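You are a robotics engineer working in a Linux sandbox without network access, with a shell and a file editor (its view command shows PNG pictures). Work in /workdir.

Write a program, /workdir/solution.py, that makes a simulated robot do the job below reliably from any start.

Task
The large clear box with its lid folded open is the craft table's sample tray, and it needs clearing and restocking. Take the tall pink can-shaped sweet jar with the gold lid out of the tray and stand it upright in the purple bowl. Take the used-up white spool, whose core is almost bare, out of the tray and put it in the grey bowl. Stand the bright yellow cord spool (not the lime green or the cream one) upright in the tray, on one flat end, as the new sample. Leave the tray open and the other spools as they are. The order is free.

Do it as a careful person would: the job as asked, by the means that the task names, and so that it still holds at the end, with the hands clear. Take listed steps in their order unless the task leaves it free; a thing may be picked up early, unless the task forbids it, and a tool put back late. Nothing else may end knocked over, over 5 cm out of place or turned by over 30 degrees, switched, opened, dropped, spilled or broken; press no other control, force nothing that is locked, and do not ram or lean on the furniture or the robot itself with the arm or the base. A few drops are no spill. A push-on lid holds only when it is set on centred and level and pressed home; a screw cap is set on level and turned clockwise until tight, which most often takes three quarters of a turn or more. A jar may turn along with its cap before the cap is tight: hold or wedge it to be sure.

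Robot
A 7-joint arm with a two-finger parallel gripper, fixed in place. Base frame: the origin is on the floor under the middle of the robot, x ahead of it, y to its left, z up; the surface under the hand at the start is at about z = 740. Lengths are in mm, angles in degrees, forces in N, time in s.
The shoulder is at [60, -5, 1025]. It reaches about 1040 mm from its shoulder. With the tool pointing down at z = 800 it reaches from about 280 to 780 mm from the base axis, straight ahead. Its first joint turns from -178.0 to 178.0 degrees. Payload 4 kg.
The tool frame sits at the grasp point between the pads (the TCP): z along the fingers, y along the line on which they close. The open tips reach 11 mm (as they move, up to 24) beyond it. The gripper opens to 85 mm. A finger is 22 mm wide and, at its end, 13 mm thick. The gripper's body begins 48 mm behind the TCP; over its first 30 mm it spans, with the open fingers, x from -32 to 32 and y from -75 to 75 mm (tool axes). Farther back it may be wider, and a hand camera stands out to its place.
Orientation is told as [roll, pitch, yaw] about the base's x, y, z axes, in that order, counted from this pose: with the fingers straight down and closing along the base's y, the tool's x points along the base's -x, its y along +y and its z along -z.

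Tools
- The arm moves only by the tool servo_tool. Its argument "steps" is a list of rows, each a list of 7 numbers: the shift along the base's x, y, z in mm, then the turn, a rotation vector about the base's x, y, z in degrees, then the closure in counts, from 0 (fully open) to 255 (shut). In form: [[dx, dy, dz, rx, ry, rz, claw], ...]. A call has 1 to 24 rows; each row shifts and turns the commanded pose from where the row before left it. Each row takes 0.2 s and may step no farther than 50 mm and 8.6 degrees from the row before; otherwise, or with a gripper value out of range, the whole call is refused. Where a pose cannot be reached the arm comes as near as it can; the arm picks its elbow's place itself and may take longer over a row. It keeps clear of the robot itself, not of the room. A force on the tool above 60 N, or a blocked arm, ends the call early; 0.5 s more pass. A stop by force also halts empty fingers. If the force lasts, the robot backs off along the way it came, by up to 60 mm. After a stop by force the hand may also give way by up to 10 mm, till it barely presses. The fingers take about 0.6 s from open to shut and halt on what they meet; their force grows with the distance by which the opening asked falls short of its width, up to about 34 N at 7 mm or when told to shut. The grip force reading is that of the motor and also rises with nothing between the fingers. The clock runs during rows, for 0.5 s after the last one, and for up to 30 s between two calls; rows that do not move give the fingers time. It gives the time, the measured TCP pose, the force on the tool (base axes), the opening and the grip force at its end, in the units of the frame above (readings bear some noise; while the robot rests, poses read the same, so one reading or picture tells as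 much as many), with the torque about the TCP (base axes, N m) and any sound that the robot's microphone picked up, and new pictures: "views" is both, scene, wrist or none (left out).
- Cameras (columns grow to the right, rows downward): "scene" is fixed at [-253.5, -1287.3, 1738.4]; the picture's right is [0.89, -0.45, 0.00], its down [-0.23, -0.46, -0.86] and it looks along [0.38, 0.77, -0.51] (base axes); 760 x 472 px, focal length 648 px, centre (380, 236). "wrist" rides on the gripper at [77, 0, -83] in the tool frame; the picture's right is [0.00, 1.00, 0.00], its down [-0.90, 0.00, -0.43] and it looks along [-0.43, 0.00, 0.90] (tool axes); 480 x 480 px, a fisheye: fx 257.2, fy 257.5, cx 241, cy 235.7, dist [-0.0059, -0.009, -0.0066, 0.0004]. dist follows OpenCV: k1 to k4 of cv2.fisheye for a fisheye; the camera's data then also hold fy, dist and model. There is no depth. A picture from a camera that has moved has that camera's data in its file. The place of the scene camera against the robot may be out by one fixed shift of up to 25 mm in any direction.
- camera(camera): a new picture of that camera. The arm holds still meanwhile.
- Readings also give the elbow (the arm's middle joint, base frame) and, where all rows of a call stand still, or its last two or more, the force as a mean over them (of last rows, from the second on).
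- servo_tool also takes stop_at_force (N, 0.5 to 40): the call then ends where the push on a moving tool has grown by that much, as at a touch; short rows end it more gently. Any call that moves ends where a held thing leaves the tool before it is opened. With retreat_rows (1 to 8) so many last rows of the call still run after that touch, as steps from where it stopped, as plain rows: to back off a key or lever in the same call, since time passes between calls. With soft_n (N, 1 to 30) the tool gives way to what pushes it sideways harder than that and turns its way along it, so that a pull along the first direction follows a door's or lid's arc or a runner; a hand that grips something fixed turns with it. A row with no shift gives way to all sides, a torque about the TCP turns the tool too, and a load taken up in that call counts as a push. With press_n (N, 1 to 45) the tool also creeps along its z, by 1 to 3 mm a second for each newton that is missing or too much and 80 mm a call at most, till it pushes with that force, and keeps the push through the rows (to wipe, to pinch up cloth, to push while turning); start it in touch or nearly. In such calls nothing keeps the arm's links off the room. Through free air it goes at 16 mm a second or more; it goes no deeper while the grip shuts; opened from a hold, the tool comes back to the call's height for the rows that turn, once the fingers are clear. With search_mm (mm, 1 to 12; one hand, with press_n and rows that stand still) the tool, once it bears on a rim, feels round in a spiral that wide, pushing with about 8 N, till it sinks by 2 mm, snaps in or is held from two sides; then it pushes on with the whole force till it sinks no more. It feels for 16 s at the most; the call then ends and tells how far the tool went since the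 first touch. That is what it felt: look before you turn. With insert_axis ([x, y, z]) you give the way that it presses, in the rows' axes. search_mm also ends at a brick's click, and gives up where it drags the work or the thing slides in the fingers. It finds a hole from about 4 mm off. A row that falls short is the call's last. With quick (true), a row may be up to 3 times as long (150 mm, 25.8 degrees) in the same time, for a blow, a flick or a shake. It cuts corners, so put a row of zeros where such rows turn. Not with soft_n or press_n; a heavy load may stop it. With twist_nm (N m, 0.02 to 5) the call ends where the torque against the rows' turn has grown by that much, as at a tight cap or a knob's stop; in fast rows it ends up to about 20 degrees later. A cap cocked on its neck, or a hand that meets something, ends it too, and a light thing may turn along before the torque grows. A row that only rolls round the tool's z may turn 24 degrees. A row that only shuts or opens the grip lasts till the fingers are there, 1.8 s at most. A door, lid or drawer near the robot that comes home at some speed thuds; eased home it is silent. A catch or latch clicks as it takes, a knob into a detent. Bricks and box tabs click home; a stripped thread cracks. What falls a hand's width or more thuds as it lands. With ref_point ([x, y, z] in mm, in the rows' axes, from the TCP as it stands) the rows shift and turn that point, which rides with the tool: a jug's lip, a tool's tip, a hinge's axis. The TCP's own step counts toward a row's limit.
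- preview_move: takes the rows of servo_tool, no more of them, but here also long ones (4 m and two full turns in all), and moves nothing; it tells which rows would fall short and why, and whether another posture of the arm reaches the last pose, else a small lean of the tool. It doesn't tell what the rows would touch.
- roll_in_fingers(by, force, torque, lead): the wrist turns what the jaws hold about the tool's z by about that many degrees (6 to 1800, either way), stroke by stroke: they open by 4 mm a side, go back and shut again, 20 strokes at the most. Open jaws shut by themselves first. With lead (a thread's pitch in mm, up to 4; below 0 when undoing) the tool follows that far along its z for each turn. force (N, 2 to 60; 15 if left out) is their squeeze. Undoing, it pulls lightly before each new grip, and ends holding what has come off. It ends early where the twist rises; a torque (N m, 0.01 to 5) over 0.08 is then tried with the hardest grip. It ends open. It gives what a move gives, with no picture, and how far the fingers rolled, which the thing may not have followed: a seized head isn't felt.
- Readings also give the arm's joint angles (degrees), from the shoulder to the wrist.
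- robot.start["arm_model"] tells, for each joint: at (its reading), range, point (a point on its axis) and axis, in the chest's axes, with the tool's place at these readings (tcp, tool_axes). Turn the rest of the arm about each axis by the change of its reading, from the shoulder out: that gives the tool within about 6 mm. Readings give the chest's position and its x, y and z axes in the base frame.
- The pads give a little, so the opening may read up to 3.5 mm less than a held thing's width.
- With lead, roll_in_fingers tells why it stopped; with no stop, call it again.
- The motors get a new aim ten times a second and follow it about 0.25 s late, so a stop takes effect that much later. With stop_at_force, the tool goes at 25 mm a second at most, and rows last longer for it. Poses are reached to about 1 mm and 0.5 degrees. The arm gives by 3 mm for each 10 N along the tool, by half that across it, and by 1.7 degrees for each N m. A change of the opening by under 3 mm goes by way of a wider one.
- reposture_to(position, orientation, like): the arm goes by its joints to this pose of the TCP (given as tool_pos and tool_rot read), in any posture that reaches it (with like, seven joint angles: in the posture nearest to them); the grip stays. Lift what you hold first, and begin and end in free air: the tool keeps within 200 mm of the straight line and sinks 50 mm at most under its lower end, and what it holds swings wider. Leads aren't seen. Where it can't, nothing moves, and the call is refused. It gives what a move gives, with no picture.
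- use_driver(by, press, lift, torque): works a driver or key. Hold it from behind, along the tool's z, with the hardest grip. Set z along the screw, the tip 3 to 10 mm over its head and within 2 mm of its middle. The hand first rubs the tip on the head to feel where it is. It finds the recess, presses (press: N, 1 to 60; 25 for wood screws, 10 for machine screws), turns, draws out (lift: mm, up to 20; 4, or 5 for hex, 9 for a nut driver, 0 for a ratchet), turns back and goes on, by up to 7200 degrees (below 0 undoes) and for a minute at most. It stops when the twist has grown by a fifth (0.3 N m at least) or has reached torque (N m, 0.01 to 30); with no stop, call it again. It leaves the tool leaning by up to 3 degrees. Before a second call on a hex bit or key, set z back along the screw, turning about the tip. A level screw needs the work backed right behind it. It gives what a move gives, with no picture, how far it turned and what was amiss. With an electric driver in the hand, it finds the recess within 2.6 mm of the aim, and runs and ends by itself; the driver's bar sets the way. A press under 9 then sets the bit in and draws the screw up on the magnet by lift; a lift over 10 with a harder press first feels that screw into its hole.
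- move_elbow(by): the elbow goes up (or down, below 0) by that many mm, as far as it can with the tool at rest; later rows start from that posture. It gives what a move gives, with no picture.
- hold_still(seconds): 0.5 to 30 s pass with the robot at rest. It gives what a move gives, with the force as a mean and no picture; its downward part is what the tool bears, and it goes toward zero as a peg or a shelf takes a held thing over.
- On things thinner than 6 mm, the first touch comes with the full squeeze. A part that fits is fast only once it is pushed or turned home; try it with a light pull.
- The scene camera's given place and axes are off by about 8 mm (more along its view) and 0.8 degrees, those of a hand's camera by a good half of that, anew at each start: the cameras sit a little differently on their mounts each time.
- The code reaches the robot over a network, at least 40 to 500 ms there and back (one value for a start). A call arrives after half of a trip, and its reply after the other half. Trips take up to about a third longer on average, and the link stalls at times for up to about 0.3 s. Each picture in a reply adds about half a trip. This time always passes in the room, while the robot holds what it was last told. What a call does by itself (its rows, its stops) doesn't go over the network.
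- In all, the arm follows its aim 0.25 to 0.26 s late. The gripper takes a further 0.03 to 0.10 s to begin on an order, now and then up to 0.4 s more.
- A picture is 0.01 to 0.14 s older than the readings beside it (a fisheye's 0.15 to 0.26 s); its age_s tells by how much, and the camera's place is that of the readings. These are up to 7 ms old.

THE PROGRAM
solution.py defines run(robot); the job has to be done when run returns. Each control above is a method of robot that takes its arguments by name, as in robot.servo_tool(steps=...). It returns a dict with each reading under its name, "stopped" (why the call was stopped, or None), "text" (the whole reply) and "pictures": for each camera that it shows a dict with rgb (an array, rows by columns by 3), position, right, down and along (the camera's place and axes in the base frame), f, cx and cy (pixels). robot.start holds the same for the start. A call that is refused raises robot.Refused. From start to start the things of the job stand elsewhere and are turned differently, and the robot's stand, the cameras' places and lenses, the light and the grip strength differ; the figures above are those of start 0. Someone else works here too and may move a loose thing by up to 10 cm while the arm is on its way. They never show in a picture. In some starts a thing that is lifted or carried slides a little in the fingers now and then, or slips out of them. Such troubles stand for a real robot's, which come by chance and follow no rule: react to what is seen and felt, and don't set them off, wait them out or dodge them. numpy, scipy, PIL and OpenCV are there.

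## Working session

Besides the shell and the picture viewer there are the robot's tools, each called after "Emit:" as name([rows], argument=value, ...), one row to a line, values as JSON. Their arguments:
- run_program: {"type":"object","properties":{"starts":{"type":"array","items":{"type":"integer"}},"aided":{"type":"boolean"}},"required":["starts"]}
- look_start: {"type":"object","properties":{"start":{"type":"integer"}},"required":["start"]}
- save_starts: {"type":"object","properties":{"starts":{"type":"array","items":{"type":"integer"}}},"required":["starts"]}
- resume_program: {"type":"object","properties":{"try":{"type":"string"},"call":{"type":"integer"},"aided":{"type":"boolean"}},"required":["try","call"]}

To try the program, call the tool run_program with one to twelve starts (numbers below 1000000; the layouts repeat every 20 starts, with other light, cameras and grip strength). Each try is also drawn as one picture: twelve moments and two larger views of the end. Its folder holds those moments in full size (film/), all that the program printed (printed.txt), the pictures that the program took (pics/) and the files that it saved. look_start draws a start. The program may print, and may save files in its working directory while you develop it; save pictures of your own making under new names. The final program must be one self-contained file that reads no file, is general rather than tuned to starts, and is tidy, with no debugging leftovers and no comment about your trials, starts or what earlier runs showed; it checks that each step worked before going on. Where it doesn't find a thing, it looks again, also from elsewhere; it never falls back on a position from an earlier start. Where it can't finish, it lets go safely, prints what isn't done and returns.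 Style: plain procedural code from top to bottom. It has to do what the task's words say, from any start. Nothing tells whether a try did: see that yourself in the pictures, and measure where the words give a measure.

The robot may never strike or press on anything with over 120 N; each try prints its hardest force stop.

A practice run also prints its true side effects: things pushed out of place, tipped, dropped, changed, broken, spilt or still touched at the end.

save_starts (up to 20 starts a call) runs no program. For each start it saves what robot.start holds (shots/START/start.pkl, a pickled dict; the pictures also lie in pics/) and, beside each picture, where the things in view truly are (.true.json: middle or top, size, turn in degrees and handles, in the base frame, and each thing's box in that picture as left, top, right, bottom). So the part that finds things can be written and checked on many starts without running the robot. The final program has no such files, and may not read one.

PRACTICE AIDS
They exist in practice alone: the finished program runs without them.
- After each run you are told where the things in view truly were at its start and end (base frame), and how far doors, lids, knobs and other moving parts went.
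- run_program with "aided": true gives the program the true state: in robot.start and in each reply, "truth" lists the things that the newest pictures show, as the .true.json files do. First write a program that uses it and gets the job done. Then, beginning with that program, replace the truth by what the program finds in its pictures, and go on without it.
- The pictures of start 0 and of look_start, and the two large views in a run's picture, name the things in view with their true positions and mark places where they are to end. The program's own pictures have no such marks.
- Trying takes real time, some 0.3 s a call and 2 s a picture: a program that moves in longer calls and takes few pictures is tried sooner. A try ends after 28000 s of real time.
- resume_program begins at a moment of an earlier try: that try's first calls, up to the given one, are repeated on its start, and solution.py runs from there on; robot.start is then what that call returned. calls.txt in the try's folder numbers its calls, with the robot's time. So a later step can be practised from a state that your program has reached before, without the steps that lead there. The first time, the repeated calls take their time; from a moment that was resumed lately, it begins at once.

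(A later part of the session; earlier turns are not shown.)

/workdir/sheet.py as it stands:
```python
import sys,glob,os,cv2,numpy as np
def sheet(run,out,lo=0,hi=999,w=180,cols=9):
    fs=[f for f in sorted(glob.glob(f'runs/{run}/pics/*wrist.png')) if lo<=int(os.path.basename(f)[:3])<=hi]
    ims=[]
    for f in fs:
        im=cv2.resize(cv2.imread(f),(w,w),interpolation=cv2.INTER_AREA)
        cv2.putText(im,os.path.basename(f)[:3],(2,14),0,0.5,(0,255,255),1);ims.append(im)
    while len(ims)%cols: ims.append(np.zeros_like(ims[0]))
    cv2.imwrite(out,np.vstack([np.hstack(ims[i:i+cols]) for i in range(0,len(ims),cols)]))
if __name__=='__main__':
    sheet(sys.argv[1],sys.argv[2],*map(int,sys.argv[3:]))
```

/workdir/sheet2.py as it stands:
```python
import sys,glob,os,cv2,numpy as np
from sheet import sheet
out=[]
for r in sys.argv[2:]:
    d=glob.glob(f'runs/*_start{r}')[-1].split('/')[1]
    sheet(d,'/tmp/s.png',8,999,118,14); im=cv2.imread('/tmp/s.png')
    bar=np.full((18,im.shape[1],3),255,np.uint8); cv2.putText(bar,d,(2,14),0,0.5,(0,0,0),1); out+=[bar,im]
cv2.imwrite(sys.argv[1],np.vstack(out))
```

Emit:
run_program(starts=[420,421,422,423,424,425,426,427,428,429])

```text
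start 420: the program ran to its end; ended at 332 s after 70 calls; force stops 0; side effects: none; picture: runs/034_start420/film.png
truly, at the start (base frame, mm): sealed fruit drop jar middle [320.0, 93.0, 807.0], turned -90.0 degrees; kit bowl middle [387.0, 242.0, 765.0], turned -16.0 degrees; used-up cord spool middle [320.0, 17.0, 765.0], turned -90.0 degrees; slop bowl middle [400.0, -343.0, 770.0], turned 71.0 degrees; cord spool middle [882.0, 165.0, 808.0], turned -90.0 degrees; card box middle [320.0, 60.0, 758.0], turned -90.0 degrees; card box lid middle [431.0, 60.0, 783.0], turned to 170.0 degrees (shut 0.0, open 170.0); first jig outer clip lever middle [641.0, 440.0, 829.0], turned to -2.0 degrees (shut -2.0, open 24.0); orange braided sample middle [533.0, 511.0, 742.0]; letter clip middle [655.0, 430.0, 839.0], turned -34.0 degrees
truly, at the end (base frame, mm): sealed fruit drop jar middle [386.0, 241.0, 809.0], turned -90.0 degrees; kit bowl middle [387.0, 242.0, 765.0], turned -15.0 degrees; used-up cord spool middle [400.0, -343.0, 767.0], turned -90.0 degrees; slop bowl middle [400.0, -343.0, 770.0], turned 71.0 degrees; cord spool middle [320.0, 57.0, 765.0], turned -151.0 degrees; card box middle [320.0, 60.0, 758.0], turned -90.0 degrees; workshop card middle [585.0, -400.0, 740.0], turned -97.0 degrees; spare clip lever middle [591.0, -527.0, 752.0], turned to -35.0 degrees (shut -35.0, open 24.0); workshop card middle [600.0, -260.0, 740.0], turned -85.0 degrees; letter clip middle [597.0, -539.0, 762.0], turned -65.0 degrees; dial middle [560.0, -620.0, 788.0], turned to 0.0 degrees (shut 0.0, open 355.0); session timer middle [560.0, -620.0, 757.0], turned -90.0 degrees; pencil middle [690.0, -410.0, 744.0], turned -82.0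 degrees
truly, parts that move: card box lid turns from 0 (shut) to 170 (open) degrees: 170 at the start, 170 to 170 on the way, 170 at the end; first jig outer clip lever turns from -2 (shut) to 24 (open) degrees: -2 at the start, -2 to -2 on the way, -2 at the end; second jig outer clip lever turns from -2 (shut) to 24 (open) degrees: -2 at the start, -2 to -2 on the way, -2 at the end; second jig sliding post slides from 0 (shut) to 140 (open) mm: 0 at the start, 0 to 0 on the way, 0 at the end; second jig inner clip lever turns from -2 (shut) to 24 (open) degrees: -2 at the start, -2 to -2 on the way, -2 at the end; second jig wing nut turns from 0 (shut) to 180 (open) degrees: 0 at the start, 0 to 0 on the way, 0 at the end; first jig sliding post slides from 0 (shut) to 140 (open) mm: 0 at the start, 0 to 0 on the way, 0 at the end; red pliers arm turns from 0 (shut) to 10 (open) degrees: -0 at the start, -0 to -0 on the way, -0 at the end
Done: the tray is cleared and restocked.

start 421: the program ran to its end; ended at 363 s after 73 calls; force stops 0; side effects: none; picture: runs/034_start421/film.png
truly, at the start (base frame, mm): sealed fruit drop jar middle [320.0, 43.0, 807.0], turned -90.0 degrees; kit bowl middle [375.0, 335.0, 765.0], turned 80.0 degrees; used-up cord spool middle [320.0, -33.0, 765.0], turned -90.0 degrees; slop bowl middle [455.0, -350.0, 770.0], turned 96.0 degrees; cord spool middle [882.0, 115.0, 808.0], turned -90.0 degrees; card box middle [320.0, 10.0, 758.0], turned -90.0 degrees; card box lid middle [431.0, 10.0, 783.0], turned to 170.0 degrees (shut 0.0, open 170.0); second jig outer clip lever middle [595.0, -60.0, 829.0], turned to -2.0 degrees (shut -2.0, open 24.0); letter clip middle [612.0, -55.0, 839.0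], turned 15.0 degrees
truly, at the end (base frame, mm): sealed fruit drop jar middle [376.0, 335.0, 809.0], turned -89.0 degrees; kit bowl middle [375.0, 335.0, 765.0], turned 80.0 degrees; used-up cord spool middle [457.0, -351.0, 767.0], turned -90.0 degrees; slop bowl middle [456.0, -350.0, 770.0], turned 97.0 degrees; cord spool middle [321.0, 45.0, 765.0], turned -152.0 degrees; card box middle [320.0, 10.0, 758.0], turned -90.0 degrees; workshop card middle [585.0, -450.0, 740.0], turned -97.0 degrees; workshop card middle [600.0, -310.0, 740.0], turned -85.0 degrees; spare clip lever middle [591.0, -578.0, 752.0], turned to -35.0 degrees (shut -35.0, open 24.0); letter clip middle [597.0, -589.0, 762.0], turned -65.0 degrees; dial middle [560.0, -670.0, 788.0], turned to 0.0 degrees (shut 0.0, open 355.0); pencil middle [690.0, -460.0, 744.0], turned -82.0 degrees; session timer middle [560.0, -670.0, 757.0], turned -90.0 degrees; second jig outer clip lever middle [595.0, -60.0, 829.0], turned to -2.0 degrees (shut -2.0, open 24.0); rubber stamp middle [730.0, -320.0, 775.0], turned -84.0 degrees; card box lid middle [432.0, 10.0, 783.0], turned to 170.0 degrees (shut 0.0, open 170.0)
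truly, parts that move: card box lid turns from 0 (shut) to 170 (open) degrees: 170 at the start, 170 to 170 on the way, 170 at the end; second jig outer clip lever turns from -2 (shut) to 24 (open) degrees: -2 at the start, -2 to -2 on the way, -2 at the end; second jig sliding post slides from 0 (shut) to 140 (open) mm: 0 at the start, 0 to 0 on the way, 0 at the end; second jig inner clip lever turns from -2 (shut) to 24 (open) degrees: -2 at the start, -2 to -2 on the way, -2 at the end; second jig wing nut turns from 0 (shut) to 180 (open) degrees: 0 at the start, 0 to 0 on the way, 0 at the end; first jig outer clip lever turns from -2 (shut) to 24 (open) degrees: -2 at the start, -2 to -2 on the way, -2 at the end; first jig sliding post slides from 0 (shut) to 140 (open) mm: 0 at the start, 0 to 0 on the way, 0 at the end; first jig inner clip lever turns from -2 (shut) to 24 (open) degrees: -2 at the start, -2 to -2 on the way, -2 at the end
Done: the tray is cleared and restocked.

start 422: the program ran to its end; ended at 337 s after 72 calls; force stops 0; side effects: none; picture: runs/034_start422/film.png
truly, at the start (base frame, mm): sealed fruit drop jar middle [320.0, 93.0, 807.0], turned -90.0 degrees; kit bowl middle [393.0, 454.0, 765.0], turned -16.0 degrees; used-up cord spool middle [320.0, 17.0, 765.0], turned -90.0 degrees; slop bowl middle [271.0, -229.0, 770.0], turned -87.0 degrees; cord spool middle [882.0, 165.0, 808.0], turned -90.0 degrees; card box middle [320.0, 60.0, 758.0], turned -90.0 degrees; card box lid middle [432.0, 60.0, 783.0], turned to 170.0 degrees (shut 0.0, open 170.0); second jig outer clip lever middle [595.0, -10.0, 829.0], turned to -2.0 degrees (shut -2.0, open 24.0); letter clip middle [612.0, -5.0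, 839.0], turned 15.0 degrees; complex bracelet instruction sheet middle [670.0, 198.0, 740.0]; simple bracelet instruction sheet middle [670.0, 201.0, 740.0]; first jig outer clip lever middle [641.0, 440.0, 829.0], turned to -2.0 degrees (shut -2.0, open 24.0); letter clip middle [656.0, 430.0, 839.0], turned -34.0 degrees; bracelet jig middle [696.0, 18.0, 784.0], turned 15.0 degrees; braid bracelet instruction sheet middle [673.0, 254.0, 741.0]
truly, at the end (base frame, mm): sealed fruit drop jar middle [393.0, 454.0, 809.0], turned -90.0 degrees; kit bowl middle [393.0, 454.0, 765.0], turned -16.0 degrees; used-up cord spool middle [271.0, -229.0, 767.0], turned -90.0 degrees; slop bowl middle [271.0, -229.0, 770.0], turned -87.0 degrees; cord spool middle [316.0, 59.0, 765.0], turned -147.0 degrees; card box middle [320.0, 60.0, 758.0], turned -90.0 degrees
truly, parts that move: card box lid turns from 0 (shut) to 170 (open) degrees: 170 at the start, 170 to 170 on the way, 170 at the end; second jig outer clip lever turns from -2 (shut) to 24 (open) degrees: -2 at the start, -2 to -2 on the way, -2 at the end; first jig outer clip lever turns from -2 (shut) to 24 (open) degrees: -2 at the start, -2 to -2 on the way, -2 at the end; second jig sliding post slides from 0 (shut) to 140 (open) mm: 0 at the start, 0 to 0 on the way, 0 at the end; second jig inner clip lever turns from -2 (shut) to 24 (open) degrees: -2 at the start, -2 to -2 on the way, -2 at the end; second jig wing nut turns from 0 (shut) to 180 (open) degrees: 0 at the start, 0 to 0 on the way, 0 at the end; first jig sliding post slides from 0 (shut) to 140 (open) mm: 0 at the start, 0 to 0 on the way, 0 at the end; red pliers arm turns from 0 (shut) to 10 (open) degrees: -0 at the start, -0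 to -0 on the way, -0 at the end
Done: the tray is cleared and restocked.

start 423: the program ran to its end; ended at 352 s after 76 calls; force stops 0; side effects: none; picture: runs/034_start423/film.png
truly, at the start (base frame, mm): sealed fruit drop jar middle [320.0, 93.0, 807.0], turned -90.0 degrees; kit bowl middle [395.0, 560.0, 765.0], turned -107.0 degrees; used-up cord spool middle [320.0, 17.0, 765.0], turned -90.0 degrees; slop bowl middle [331.0, -315.0, 770.0], turned 100.0 degrees; cord spool middle [882.0, 165.0, 808.0], turned -90.0 degrees; card box middle [320.0, 60.0, 758.0], turned -90.0 degrees; card box lid middle [432.0, 60.0, 783.0], turned to 170.0 degrees (shut 0.0, open 170.0); second jig outer clip lever middle [595.0, -10.0, 829.0], turned to -2.0 degrees (shut -2.0, open 24.0); letter clip middle [612.0, -5.0, 839.0], turned 15.0 degrees; bracelet jig middle [696.0, 18.0, 784.0], turned 15.0 degrees; complex bracelet instruction sheet middle [670.0, 198.0, 740.0]; simple bracelet instruction sheet middle [670.0, 201.0, 740.0]; second jig sliding post middle [727.0, 27.0, 784.0], slid to 0.0 (shut 0.0, open 140.0); braid bracelet instruction sheet middle [673.0, 254.0, 741.0]; second jig inner clip lever middle [781.0, 41.0, 829.0], turned to -2.0 degrees (shut -2.0, open 24.0); second jig wing nut middle [755.0, 34.0, 787.0], turned to 0.0 degrees (shut 0.0, open 180.0)
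truly, at the end (base frame, mm): sealed fruit drop jar middle [395.0, 560.0, 809.0], turned -90.0 degrees; kit bowl middle [395.0, 560.0, 765.0], turned -107.0 degrees; used-up cord spool middle [329.0, -314.0, 767.0], turned -90.0 degrees; slop bowl middle [331.0, -315.0, 770.0], turned 100.0 degrees; cord spool middle [318.0, 57.0, 765.0], turned -147.0 degrees; card box middle [320.0, 60.0, 758.0], turned -90.0 degrees; workshop card middle [585.0, -400.0, 740.0], turned -97.0 degrees; workshop card middle [600.0, -260.0, 740.0], turned -85.0 degrees
truly, parts that move: card box lid turns from 0 (shut) to 170 (open) degrees: 170 at the start, 170 to 170 on the way, 170 at the end; second jig outer clip lever turns from -2 (shut) to 24 (open) degrees: -2 at the start, -2 to -2 on the way, -2 at the end; second jig sliding post slides from 0 (shut) to 140 (open) mm: 0 at the start, 0 to 0 on the way, 0 at the end; second jig inner clip lever turns from -2 (shut) to 24 (open) degrees: -2 at the start, -2 to -2 on the way, -2 at the end; second jig wing nut turns from 0 (shut) to 180 (open) degrees: 0 at the start, 0 to 0 on the way, 0 at the end; first jig outer clip lever turns from -2 (shut) to 24 (open) degrees: -2 at the start, -2 to -2 on the way, -2 at the end; first jig sliding post slides from 0 (shut) to 140 (open) mm: 0 at the start, 0 to 0 on the way, 0 at the end; red pliers arm turns from 0 (shut) to 10 (open) degrees: -0 at the start, -0 to -0 on the way, -0 at the end
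Done: the tray is cleared and restocked.

start 424: the program ran to its end; ended at 301 s after 66 calls; force stops 0; side effects: none; picture: runs/034_start424/film.png
truly, at the start (base frame, mm): sealed fruit drop jar middle [320.0, 93.0, 807.0], turned -90.0 degrees; kit bowl middle [357.0, 293.0, 765.0], turned 173.0 degrees; used-up cord spool middle [320.0, 17.0, 765.0], turned -90.0 degrees; slop bowl middle [378.0, -194.0, 770.0], turned 45.0 degrees; cord spool middle [882.0, 165.0, 808.0], turned -90.0 degrees; card box middle [320.0, 60.0, 758.0], turned -90.0 degrees; first jig outer clip lever middle [641.0, 440.0, 829.0], turned to -2.0 degrees (shut -2.0, open 24.0); letter clip middle [656.0, 430.0, 839.0], turned -34.0 degrees; card box lid middle [432.0, 60.0, 783.0], turned to 170.0 degrees (shut 0.0, open 170.0); braid bracelet instruction sheet middle [673.0, 254.0, 741.0]; simple bracelet instruction sheet middle [670.0, 201.0, 740.0]; complex bracelet instruction sheet middle [670.0, 198.0, 740.0]; bracelet jig middle [728.0, 381.0, 784.0], turned -34.0 degrees; second jig outer clip lever middle [595.0, -10.0, 829.0], turned to -2.0 degrees (shut -2.0, open 24.0); orange braided sample middle [533.0, 511.0, 742.0]; letter clip middle [612.0, -5.0, 839.0], turned 15.0 degrees
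truly, at the end (base frame, mm): sealed fruit drop jar middle [357.0, 291.0, 809.0], turned -90.0 degrees; kit bowl middle [357.0, 293.0, 765.0], turned 173.0 degrees; used-up cord spool middle [379.0, -192.0, 767.0], turned -90.0 degrees; slop bowl middle [378.0, -194.0, 770.0], turned 45.0 degrees; cord spool middle [320.0, 58.0, 765.0], turned -156.0 degrees; card box middle [320.0, 60.0, 758.0], turned -90.0 degrees; workshop card middle [600.0, -260.0, 740.0], turned -85.0 degrees; workshop card middle [585.0, -400.0, 740.0], turned -97.0 degrees; card box lid middle [432.0, 60.0, 783.0], turned to 170.0 degrees (shut 0.0, open 170.0); second jig outer clip lever middle [595.0, -10.0, 829.0], turned to -2.0 degrees (shut -2.0, open 24.0); letter clip middle [612.0, -5.0, 839.0], turned 15.0 degrees
truly, parts that move: first jig outer clip lever turns from -2 (shut) to 24 (open) degrees: -2 at the start, -2 to -2 on the way, -2 at the end; card box lid turns from 0 (shut) to 170 (open) degrees: 170 at the start, 170 to 170 on the way, 170 at the end; second jig outer clip lever turns from -2 (shut) to 24 (open) degrees: -2 at the start, -2 to -2 on the way, -2 at the end; second jig sliding post slides from 0 (shut) to 140 (open) mm: 0 at the start, 0 to 0 on the way, 0 at the end; second jig inner clip lever turns from -2 (shut) to 24 (open) degrees: -2 at the start, -2 to -2 on the way, -2 at the end; second jig wing nut turns from 0 (shut) to 180 (open) degrees: 0 at the start, 0 to 0 on the way, 0 at the end; first jig sliding post slides from 0 (shut) to 140 (open) mm: 0 at the start, 0 to 0 on the way, 0 at the end; red pliers arm turns from 0 (shut) to 10 (open) degrees: -0 at the start, -0 to -0 on the way, -0 at the end
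Done: the tray is cleared and restocked.

start 425: the program ran to its end; ended at 310 s after 67 calls; force stops 0; side effects: none; picture: runs/034_start425/film.png
truly, at the start (base frame, mm): sealed fruit drop jar middle [320.0, 93.0, 807.0], turned -90.0 degrees; kit bowl middle [389.0, 385.0, 765.0], turned -163.0 degrees; used-up cord spool middle [320.0, 17.0, 765.0], turned -90.0 degrees; slop bowl middle [397.0, -132.0, 770.0], turned -100.0 degrees; cord spool middle [882.0, 165.0, 808.0], turned -90.0 degrees; card box middle [320.0, 60.0, 758.0], turned -90.0 degrees; card box lid middle [431.0, 60.0, 783.0], turned to 170.0 degrees (shut 0.0, open 170.0); second jig outer clip lever middle [595.0, -10.0, 829.0], turned to -2.0 degrees (shut -2.0, open 24.0); letter clip middle [612.0, -5.0, 839.0], turned 15.0 degrees; bracelet jig middle [696.0, 19.0, 784.0], turned 15.0 degrees; complex bracelet instruction sheet middle [670.0, 198.0, 740.0]; simple bracelet instruction sheet middle [670.0, 201.0, 740.0]; braid bracelet instruction sheet middle [673.0, 254.0, 741.0]; second jig sliding post middle [727.0, 27.0, 784.0], slid to 0.0 (shut 0.0, open 140.0); second jig inner clip lever middle [781.0, 41.0, 829.0], turned to -2.0 degrees (shut -2.0, open 24.0); first jig outer clip lever middle [641.0, 440.0, 829.0], turned to -2.0 degrees (shut -2.0, open 24.0)
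truly, at the end (base frame, mm): sealed fruit drop jar middle [389.0, 385.0, 809.0], turned -90.0 degrees; kit bowl middle [389.0, 385.0, 765.0], turned -163.0 degrees; used-up cord spool middle [399.0, -132.0, 767.0], turned -90.0 degrees; slop bowl middle [397.0, -132.0, 770.0], turned -100.0 degrees; cord spool middle [318.0, 59.0, 765.0], turned -147.0 degrees; card box middle [320.0, 60.0, 758.0], turned -90.0 degrees; card box lid middle [432.0, 60.0, 783.0], turned to 170.0 degrees (shut 0.0, open 170.0); workshop card middle [600.0, -260.0, 740.0], turned -85.0 degrees; second jig outer clip lever middle [595.0, -10.0, 829.0], turned to -2.0 degrees (shut -2.0, open 24.0); letter clip middle [612.0, -5.0, 839.0], turned 15.0 degrees; workshop card middle [585.0, -400.0, 740.0], turned -97.0 degrees; rubber stamp middle [730.0, -270.0, 775.0], turned -84.0 degrees; bracelet jig middle [696.0, 19.0, 784.0], turned 15.0 degrees; pencil middle [690.0, -410.0, 744.0], turned -82.0 degrees; spare clip lever middle [591.0, -527.0, 752.0], turned to -35.0 degrees (shut -35.0, open 24.0)
truly, parts that move: card box lid turns from 0 (shut) to 170 (open) degrees: 170 at the start, 170 to 170 on the way, 170 at the end; second jig outer clip lever turns from -2 (shut) to 24 (open) degrees: -2 at the start, -2 to -2 on the way, -2 at the end; second jig sliding post slides from 0 (shut) to 140 (open) mm: 0 at the start, 0 to 0 on the way, 0 at the end; second jig inner clip lever turns from -2 (shut) to 24 (open) degrees: -2 at the start, -2 to -2 on the way, -2 at the end; first jig outer clip lever turns from -2 (shut) to 24 (open) degrees: -2 at the start, -2 to -2 on the way, -2 at the end; second jig wing nut turns from 0 (shut) to 180 (open) degrees: 0 at the start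, 0 to 0 on the way, 0 at the end; first jig sliding post slides from 0 (shut) to 140 (open) mm: 0 at the start, 0 to 0 on the way, 0 at the end; red pliers arm turns from 0 (shut) to 10 (open) degrees: -0 at the start, -0 to -0 on the way, -0 at the end
Done: the tray is cleared and restocked.

start 426: the program ran to its end; ended at 294 s after 64 calls; force stops 0; side effects: none; picture: runs/034_start426/film.png
truly, at the start (base frame, mm): sealed fruit drop jar middle [320.0, 43.0, 807.0], turned -90.0 degrees; kit bowl middle [271.0, 233.0, 765.0], turned 102.0 degrees; used-up cord spool middle [320.0, -33.0, 765.0], turned -90.0 degrees; slop bowl middle [299.0, -223.0, 770.0], turned -16.0 degrees; cord spool middle [882.0, 115.0, 808.0], turned -90.0 degrees; card box middle [320.0, 10.0, 758.0], turned -90.0 degrees; second jig outer clip lever middle [595.0, -60.0, 829.0], turned to -2.0 degrees (shut -2.0, open 24.0); letter clip middle [612.0, -55.0, 839.0], turned 15.0 degrees; card box lid middle [431.0, 10.0, 783.0], turned to 170.0 degrees (shut 0.0, open 170.0); bracelet jig middle [696.0, -31.0, 784.0], turned 15.0 degrees; second jig sliding post middle [727.0, -23.0, 784.0], slid to 0.0 (shut 0.0, open 140.0); second jig inner clip lever middle [781.0, -9.0, 829.0], turned to -2.0 degrees (shut -2.0, open 24.0); letter clip middle [798.0, -5.0, 839.0], turned 15.0 degrees; complex bracelet instruction sheet middle [670.0, 148.0, 740.0]; simple bracelet instruction sheet middle [670.0, 151.0, 740.0]
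truly, at the end (base frame, mm): sealed fruit drop jar middle [270.0, 233.0, 809.0], turned -90.0 degrees; kit bowl middle [271.0, 233.0, 765.0], turned 103.0 degrees; used-up cord spool middle [296.0, -224.0, 767.0], turned -90.0 degrees; slop bowl middle [299.0, -223.0, 770.0], turned -16.0 degrees; cord spool middle [321.0, 8.0, 765.0], turned 116.0 degrees; card box middle [320.0, 10.0, 758.0], turned -90.0 degrees; card box lid middle [432.0, 10.0, 783.0], turned to 170.0 degrees (shut 0.0, open 170.0); workshop card middle [600.0, -310.0, 740.0], turned -85.0 degrees
truly, parts that move: second jig outer clip lever turns from -2 (shut) to 24 (open) degrees: -2 at the start, -2 to -2 on the way, -2 at the end; card box lid turns from 0 (shut) to 170 (open) degrees: 170 at the start, 170 to 170 on the way, 170 at the end; second jig sliding post slides from 0 (shut) to 140 (open) mm: 0 at the start, 0 to 0 on the way, 0 at the end; second jig inner clip lever turns from -2 (shut) to 24 (open) degrees: -2 at the start, -2 to -2 on the way, -2 at the end; second jig wing nut turns from 0 (shut) to 180 (open) degrees: 0 at the start, 0 to 0 on the way, 0 at the end; first jig outer clip lever turns from -2 (shut) to 24 (open) degrees: -2 at the start, -2 to -2 on the way, -2 at the end; first jig sliding post slides from 0 (shut) to 140 (open) mm: 0 at the start, 0 to 0 on the way, 0 at the end; first jig inner clip lever turns from -2 (shut) to 24 (open) degrees: -2 at the start, -2 to -2 on the way, -2 at the end
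Done: the tray is cleared and restocked.

start 427: the program ran to its end; ended at 334 s after 72 calls; force stops 0; side effects: none; picture: runs/034_start427/film.png
truly, at the start (base frame, mm): sealed fruit drop jar middle [320.0, 93.0, 807.0], turned -90.0 degrees; kit bowl middle [389.0, 486.0, 765.0], turned 129.0 degrees; used-up cord spool middle [320.0, 17.0, 765.0], turned -90.0 degrees; slop bowl middle [414.0, -269.0, 770.0], turned 77.0 degrees; cord spool middle [882.0, 165.0, 808.0], turned -90.0 degrees; card box middle [320.0, 60.0, 758.0], turned -90.0 degrees; second jig outer clip lever middle [595.0, -10.0, 829.0], turned to -2.0 degrees (shut -2.0, open 24.0); letter clip middle [612.0, -5.0, 839.0], turned 15.0 degrees; workshop card middle [600.0, -260.0, 740.0], turned -85.0 degrees; card box lid middle [432.0, 60.0, 783.0], turned to 170.0 degrees (shut 0.0, open 170.0); bracelet jig middle [696.0, 18.0, 784.0], turned 15.0 degrees; rubber stamp middle [730.0, -270.0, 775.0], turned -84.0 degrees; workshop card middle [585.0, -400.0, 740.0], turned -97.0 degrees; second jig sliding post middle [727.0, 27.0, 784.0], slid to 0.0 (shut 0.0, open 140.0); second jig inner clip lever middle [781.0, 41.0, 829.0], turned to -2.0 degrees (shut -2.0, open 24.0); pencil middle [690.0, -410.0, 744.0], turned -82.0 degrees
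truly, at the end (base frame, mm): sealed fruit drop jar middle [388.0, 483.0, 809.0], turned -90.0 degrees; kit bowl middle [389.0, 486.0, 765.0], turned 129.0 degrees; used-up cord spool middle [414.0, -266.0, 767.0], turned -90.0 degrees; slop bowl middle [414.0, -269.0, 770.0], turned 77.0 degrees; cord spool middle [322.0, 60.0, 765.0], turned -155.0 degrees; card box middle [320.0, 60.0, 758.0], turned -90.0 degrees; workshop card middle [585.0, -400.0, 740.0], turned -97.0 degrees; workshop card middle [600.0, -260.0, 740.0], turned -85.0 degrees; spare clip lever middle [591.0, -528.0, 752.0], turned to -35.0 degrees (shut -35.0, open 24.0); letter clip middle [597.0, -539.0, 762.0], turned -65.0 degrees; dial middle [560.0, -620.0, 788.0], turned to 0.0 degrees (shut 0.0, open 355.0); pencil middle [690.0, -410.0, 744.0], turned -82.0 degrees; session timer middle [560.0, -620.0, 757.0], turned -90.0 degrees; second jig outer clip lever middle [595.0, -10.0, 829.0], turned to -2.0 degrees (shut -2.0, open 24.0); card box lid middle [432.0, 60.0, 783.0], turned to 170.0 degrees (shut 0.0, open 170.0); letter clip middle [612.0, -5.0, 839.0], turned 15.0 degrees
truly, parts that move: second jig outer clip lever turns from -2 (shut) to 24 (open) degrees: -2 at the start, -2 to -2 on the way, -2 at the end; card box lid turns from 0 (shut) to 170 (open) degrees: 170 at the start, 170 to 170 on the way, 170 at the end; second jig sliding post slides from 0 (shut) to 140 (open) mm: 0 at the start, 0 to 0 on the way, 0 at the end; second jig inner clip lever turns from -2 (shut) to 24 (open) degrees: -2 at the start, -2 to -2 on the way, -2 at the end; second jig wing nut turns from 0 (shut) to 180 (open) degrees: 0 at the start, 0 to 0 on the way, 0 at the end; first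 jig outer clip lever turns from -2 (shut) to 24 (open) degrees: -2 at the start, -2 to -2 on the way, -2 at the end; first jig sliding post slides from 0 (shut) to 140 (open) mm: 0 at the start, 0 to 0 on the way, 0 at the end; red pliers arm turns from 0 (shut) to 10 (open) degrees: -0 at the start, -0 to -0 on the way, -0 at the end
Done: the tray is cleared and restocked.

start 428: the program ran to its end; ended at 345 s after 77 calls; force stops 0; side effects: none; picture: runs/034_start428/film.png
truly, at the start (base frame, mm): sealed fruit drop jar middle [320.0, 93.0, 807.0], turned -90.0 degrees; kit bowl middle [324.0, 434.0, 765.0], turned 22.0 degrees; used-up cord spool middle [320.0, 17.0, 765.0], turned -90.0 degrees; slop bowl middle [439.0, -234.0, 770.0], turned -35.0 degrees; cord spool middle [882.0, 165.0, 808.0], turned -90.0 degrees; card box middle [320.0, 60.0, 758.0], turned -90.0 degrees; card box lid middle [432.0, 60.0, 783.0], turned to 170.0 degrees (shut 0.0, open 170.0); second jig outer clip lever middle [595.0, -10.0, 829.0], turned to -2.0 degrees (shut -2.0, open 24.0); letter clip middle [612.0, -5.0, 839.0], turned 15.0 degrees
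truly, at the end (base frame, mm): sealed fruit drop jar middle [324.0, 434.0, 809.0], turned -90.0 degrees; kit bowl middle [324.0, 434.0, 765.0], turned 22.0 degrees; used-up cord spool middle [440.0, -233.0, 767.0], turned -98.0 degrees; slop bowl middle [439.0, -234.0, 770.0], turned -35.0 degrees; cord spool middle [321.0, 59.0, 765.0], turned -146.0 degrees; card box middle [320.0, 60.0, 758.0], turned -90.0 degrees; workshop card middle [600.0, -260.0, 740.0], turned -85.0 degrees; workshop card middle [585.0, -400.0, 740.0], turned -97.0 degrees; spare clip lever middle [591.0, -528.0, 752.0], turned to -35.0 degrees (shut -35.0, open 24.0); second jig outer clip lever middle [595.0, -10.0, 829.0], turned to -2.0 degrees (shut -2.0, open 24.0); letter clip middle [597.0, -539.0, 762.0], turned -65.0 degrees; letter clip middle [612.0, -5.0, 839.0], turned 15.0 degrees; pencil middle [690.0, -410.0, 744.0], turned -82.0 degrees; card box lid middle [432.0, 60.0, 783.0], turned to 170.0 degrees (shut 0.0, open 170.0); rubber stamp middle [730.0, -270.0, 775.0], turned -84.0 degrees; dial middle [560.0, -620.0, 788.0], turned to 0.0 degrees (shut 0.0, open 355.0)
truly, parts that move: card box lid turns from 0 (shut) to 170 (open) degrees: 170 at the start, 170 to 170 on the way, 170 at the end; second jig outer clip lever turns from -2 (shut) to 24 (open) degrees: -2 at the start, -2 to -2 on the way, -2 at the end; second jig sliding post slides from 0 (shut) to 140 (open) mm: 0 at the start, 0 to 0 on the way, 0 at the end; second jig inner clip lever turns from -2 (shut) to 24 (open) degrees: -2 at the start, -2 to -2 on the way, -2 at the end; second jig wing nut turns from 0 (shut) to 180 (open) degrees: 0 at the start, 0 to 0 on the way, 0 at the end; first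 jig outer clip lever turns from -2 (shut) to 24 (open) degrees: -2 at the start, -2 to -2 on the way, -2 at the end; first jig sliding post slides from 0 (shut) to 140 (open) mm: 0 at the start, 0 to 0 on the way, 0 at the end; red pliers arm turns from 0 (shut) to 10 (open) degrees: -0 at the start, -0 to -0 on the way, -0 at the end
Done: the tray is cleared and restocked.

start 429: the program ran to its end; ended at 320 s after 70 calls; force stops 0; side effects: none; picture: runs/034_start429/film.png
truly, at the start (base frame, mm): sealed fruit drop jar middle [320.0, 93.0, 807.0], turned -90.0 degrees; kit bowl middle [264.0, 307.0, 765.0], turned 18.0 degrees; used-up cord spool middle [320.0, 17.0, 765.0], turned -90.0 degrees; slop bowl middle [259.0, -287.0, 770.0], turned -102.0 degrees; cord spool middle [882.0, 165.0, 808.0], turned -90.0 degrees; card box middle [320.0, 60.0, 758.0], turned -90.0 degrees; card box lid middle [432.0, 60.0, 783.0], turned to 170.0 degrees (shut 0.0, open 170.0); second jig outer clip lever middle [595.0, -10.0, 829.0], turned to -2.0 degrees (shut -2.0, open 24.0); letter clip middle [612.0, -5.0, 839.0], turned 15.0 degrees; first jig outer clip lever middle [641.0, 440.0, 829.0], turned to -2.0 degrees (shut -2.0, open 24.0); letter clip middle [656.0, 430.0, 839.0], turned -34.0 degrees
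truly, at the end (base frame, mm): sealed fruit drop jar middle [263.0, 308.0, 809.0], turned -90.0 degrees; kit bowl middle [264.0, 307.0, 765.0], turned 18.0 degrees; used-up cord spool middle [261.0, -287.0, 767.0], turned -90.0 degrees; slop bowl middle [259.0, -287.0, 770.0], turned -102.0 degrees; cord spool middle [316.0, 59.0, 765.0], turned -147.0 degrees; card box middle [320.0, 60.0, 758.0], turned -90.0 degrees
truly, parts that move: card box lid turns from 0 (shut) to 170 (open) degrees: 170 at the start, 170 to 170 on the way, 170 at the end; second jig outer clip lever turns from -2 (shut) to 24 (open) degrees: -2 at the start, -2 to -2 on the way, -2 at the end; first jig outer clip lever turns from -2 (shut) to 24 (open) degrees: -2 at the start, -2 to -2 on the way, -2 at the end; second jig sliding post slides from 0 (shut) to 140 (open) mm: 0 at the start, 0 to 0 on the way, 0 at the end; second jig inner clip lever turns from -2 (shut) to 24 (open) degrees: -2 at the start, -2 to -2 on the way, -2 at the end; second jig wing nut turns from 0 (shut) to 180 (open) degrees: 0 at the start, 0 to 0 on the way, 0 at the end; first jig sliding post slides from 0 (shut) to 140 (open) mm: 0 at the start, 0 to 0 on the way, 0 at the end; red pliers arm turns from 0 (shut) to 10 (open) degrees: -0 at the start, -0 to -0 on the way, -0 at the end
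Done: the tray is cleared and restocked.
```

```bash
cd /workdir && python3 sheet2.py v/s1.png 410 411 412 413 && python3 sheet2.py v/s2.png 414 415 416 417 && python3 sheet2.py v/s3.png 418 419 420 421 && python3 sheet2.py v/s4.png 422 423 424 425 && python3 sheet2.py v/s5.png 426 427 428 429; cat runs/034_start428/pics/020_wrist.json | head -c 900; echo; for s in 410 411 412 413 414 415 416 417 418 419 420 421 422 423 424 425 426 427 428 429; do d=$(ls -d runs/*_start$s); echo $s $(ls $d/pics/*wrist.png | wc -l) $(grep -c . $d/calls.txt) $(( $(grep -c . $d/calls.txt) - $(ls $d/pics/*wrist.png | wc -l) )); done
```

```text
{"position": [394.5, 260.0, 934.9], "right": [0.3132, -0.9497, 0.003], "down": [-0.8574, -0.2814, 0.4307], "along": [-0.4083, -0.1375, -0.9025], "f": 257.2, "cx": 241.0, "cy": 235.7, "fy": 257.5, "dist": [-0.0059, -0.009, -0.0066, 0.0004], "model": "fisheye", "age_s": 0.151}
410 51 66 15
411 56 73 17
412 50 65 15
413 54 71 17
414 56 72 16
415 56 73 17
416 51 66 15
417 49 65 16
418 54 71 17
419 56 73 17
420 53 70 17
421 56 73 17
422 55 72 17
423 59 76 17
424 51 66 15
425 52 67 15
426 50 64 14
427 56 72 16
428 60 77 17
429 54 70 16
```

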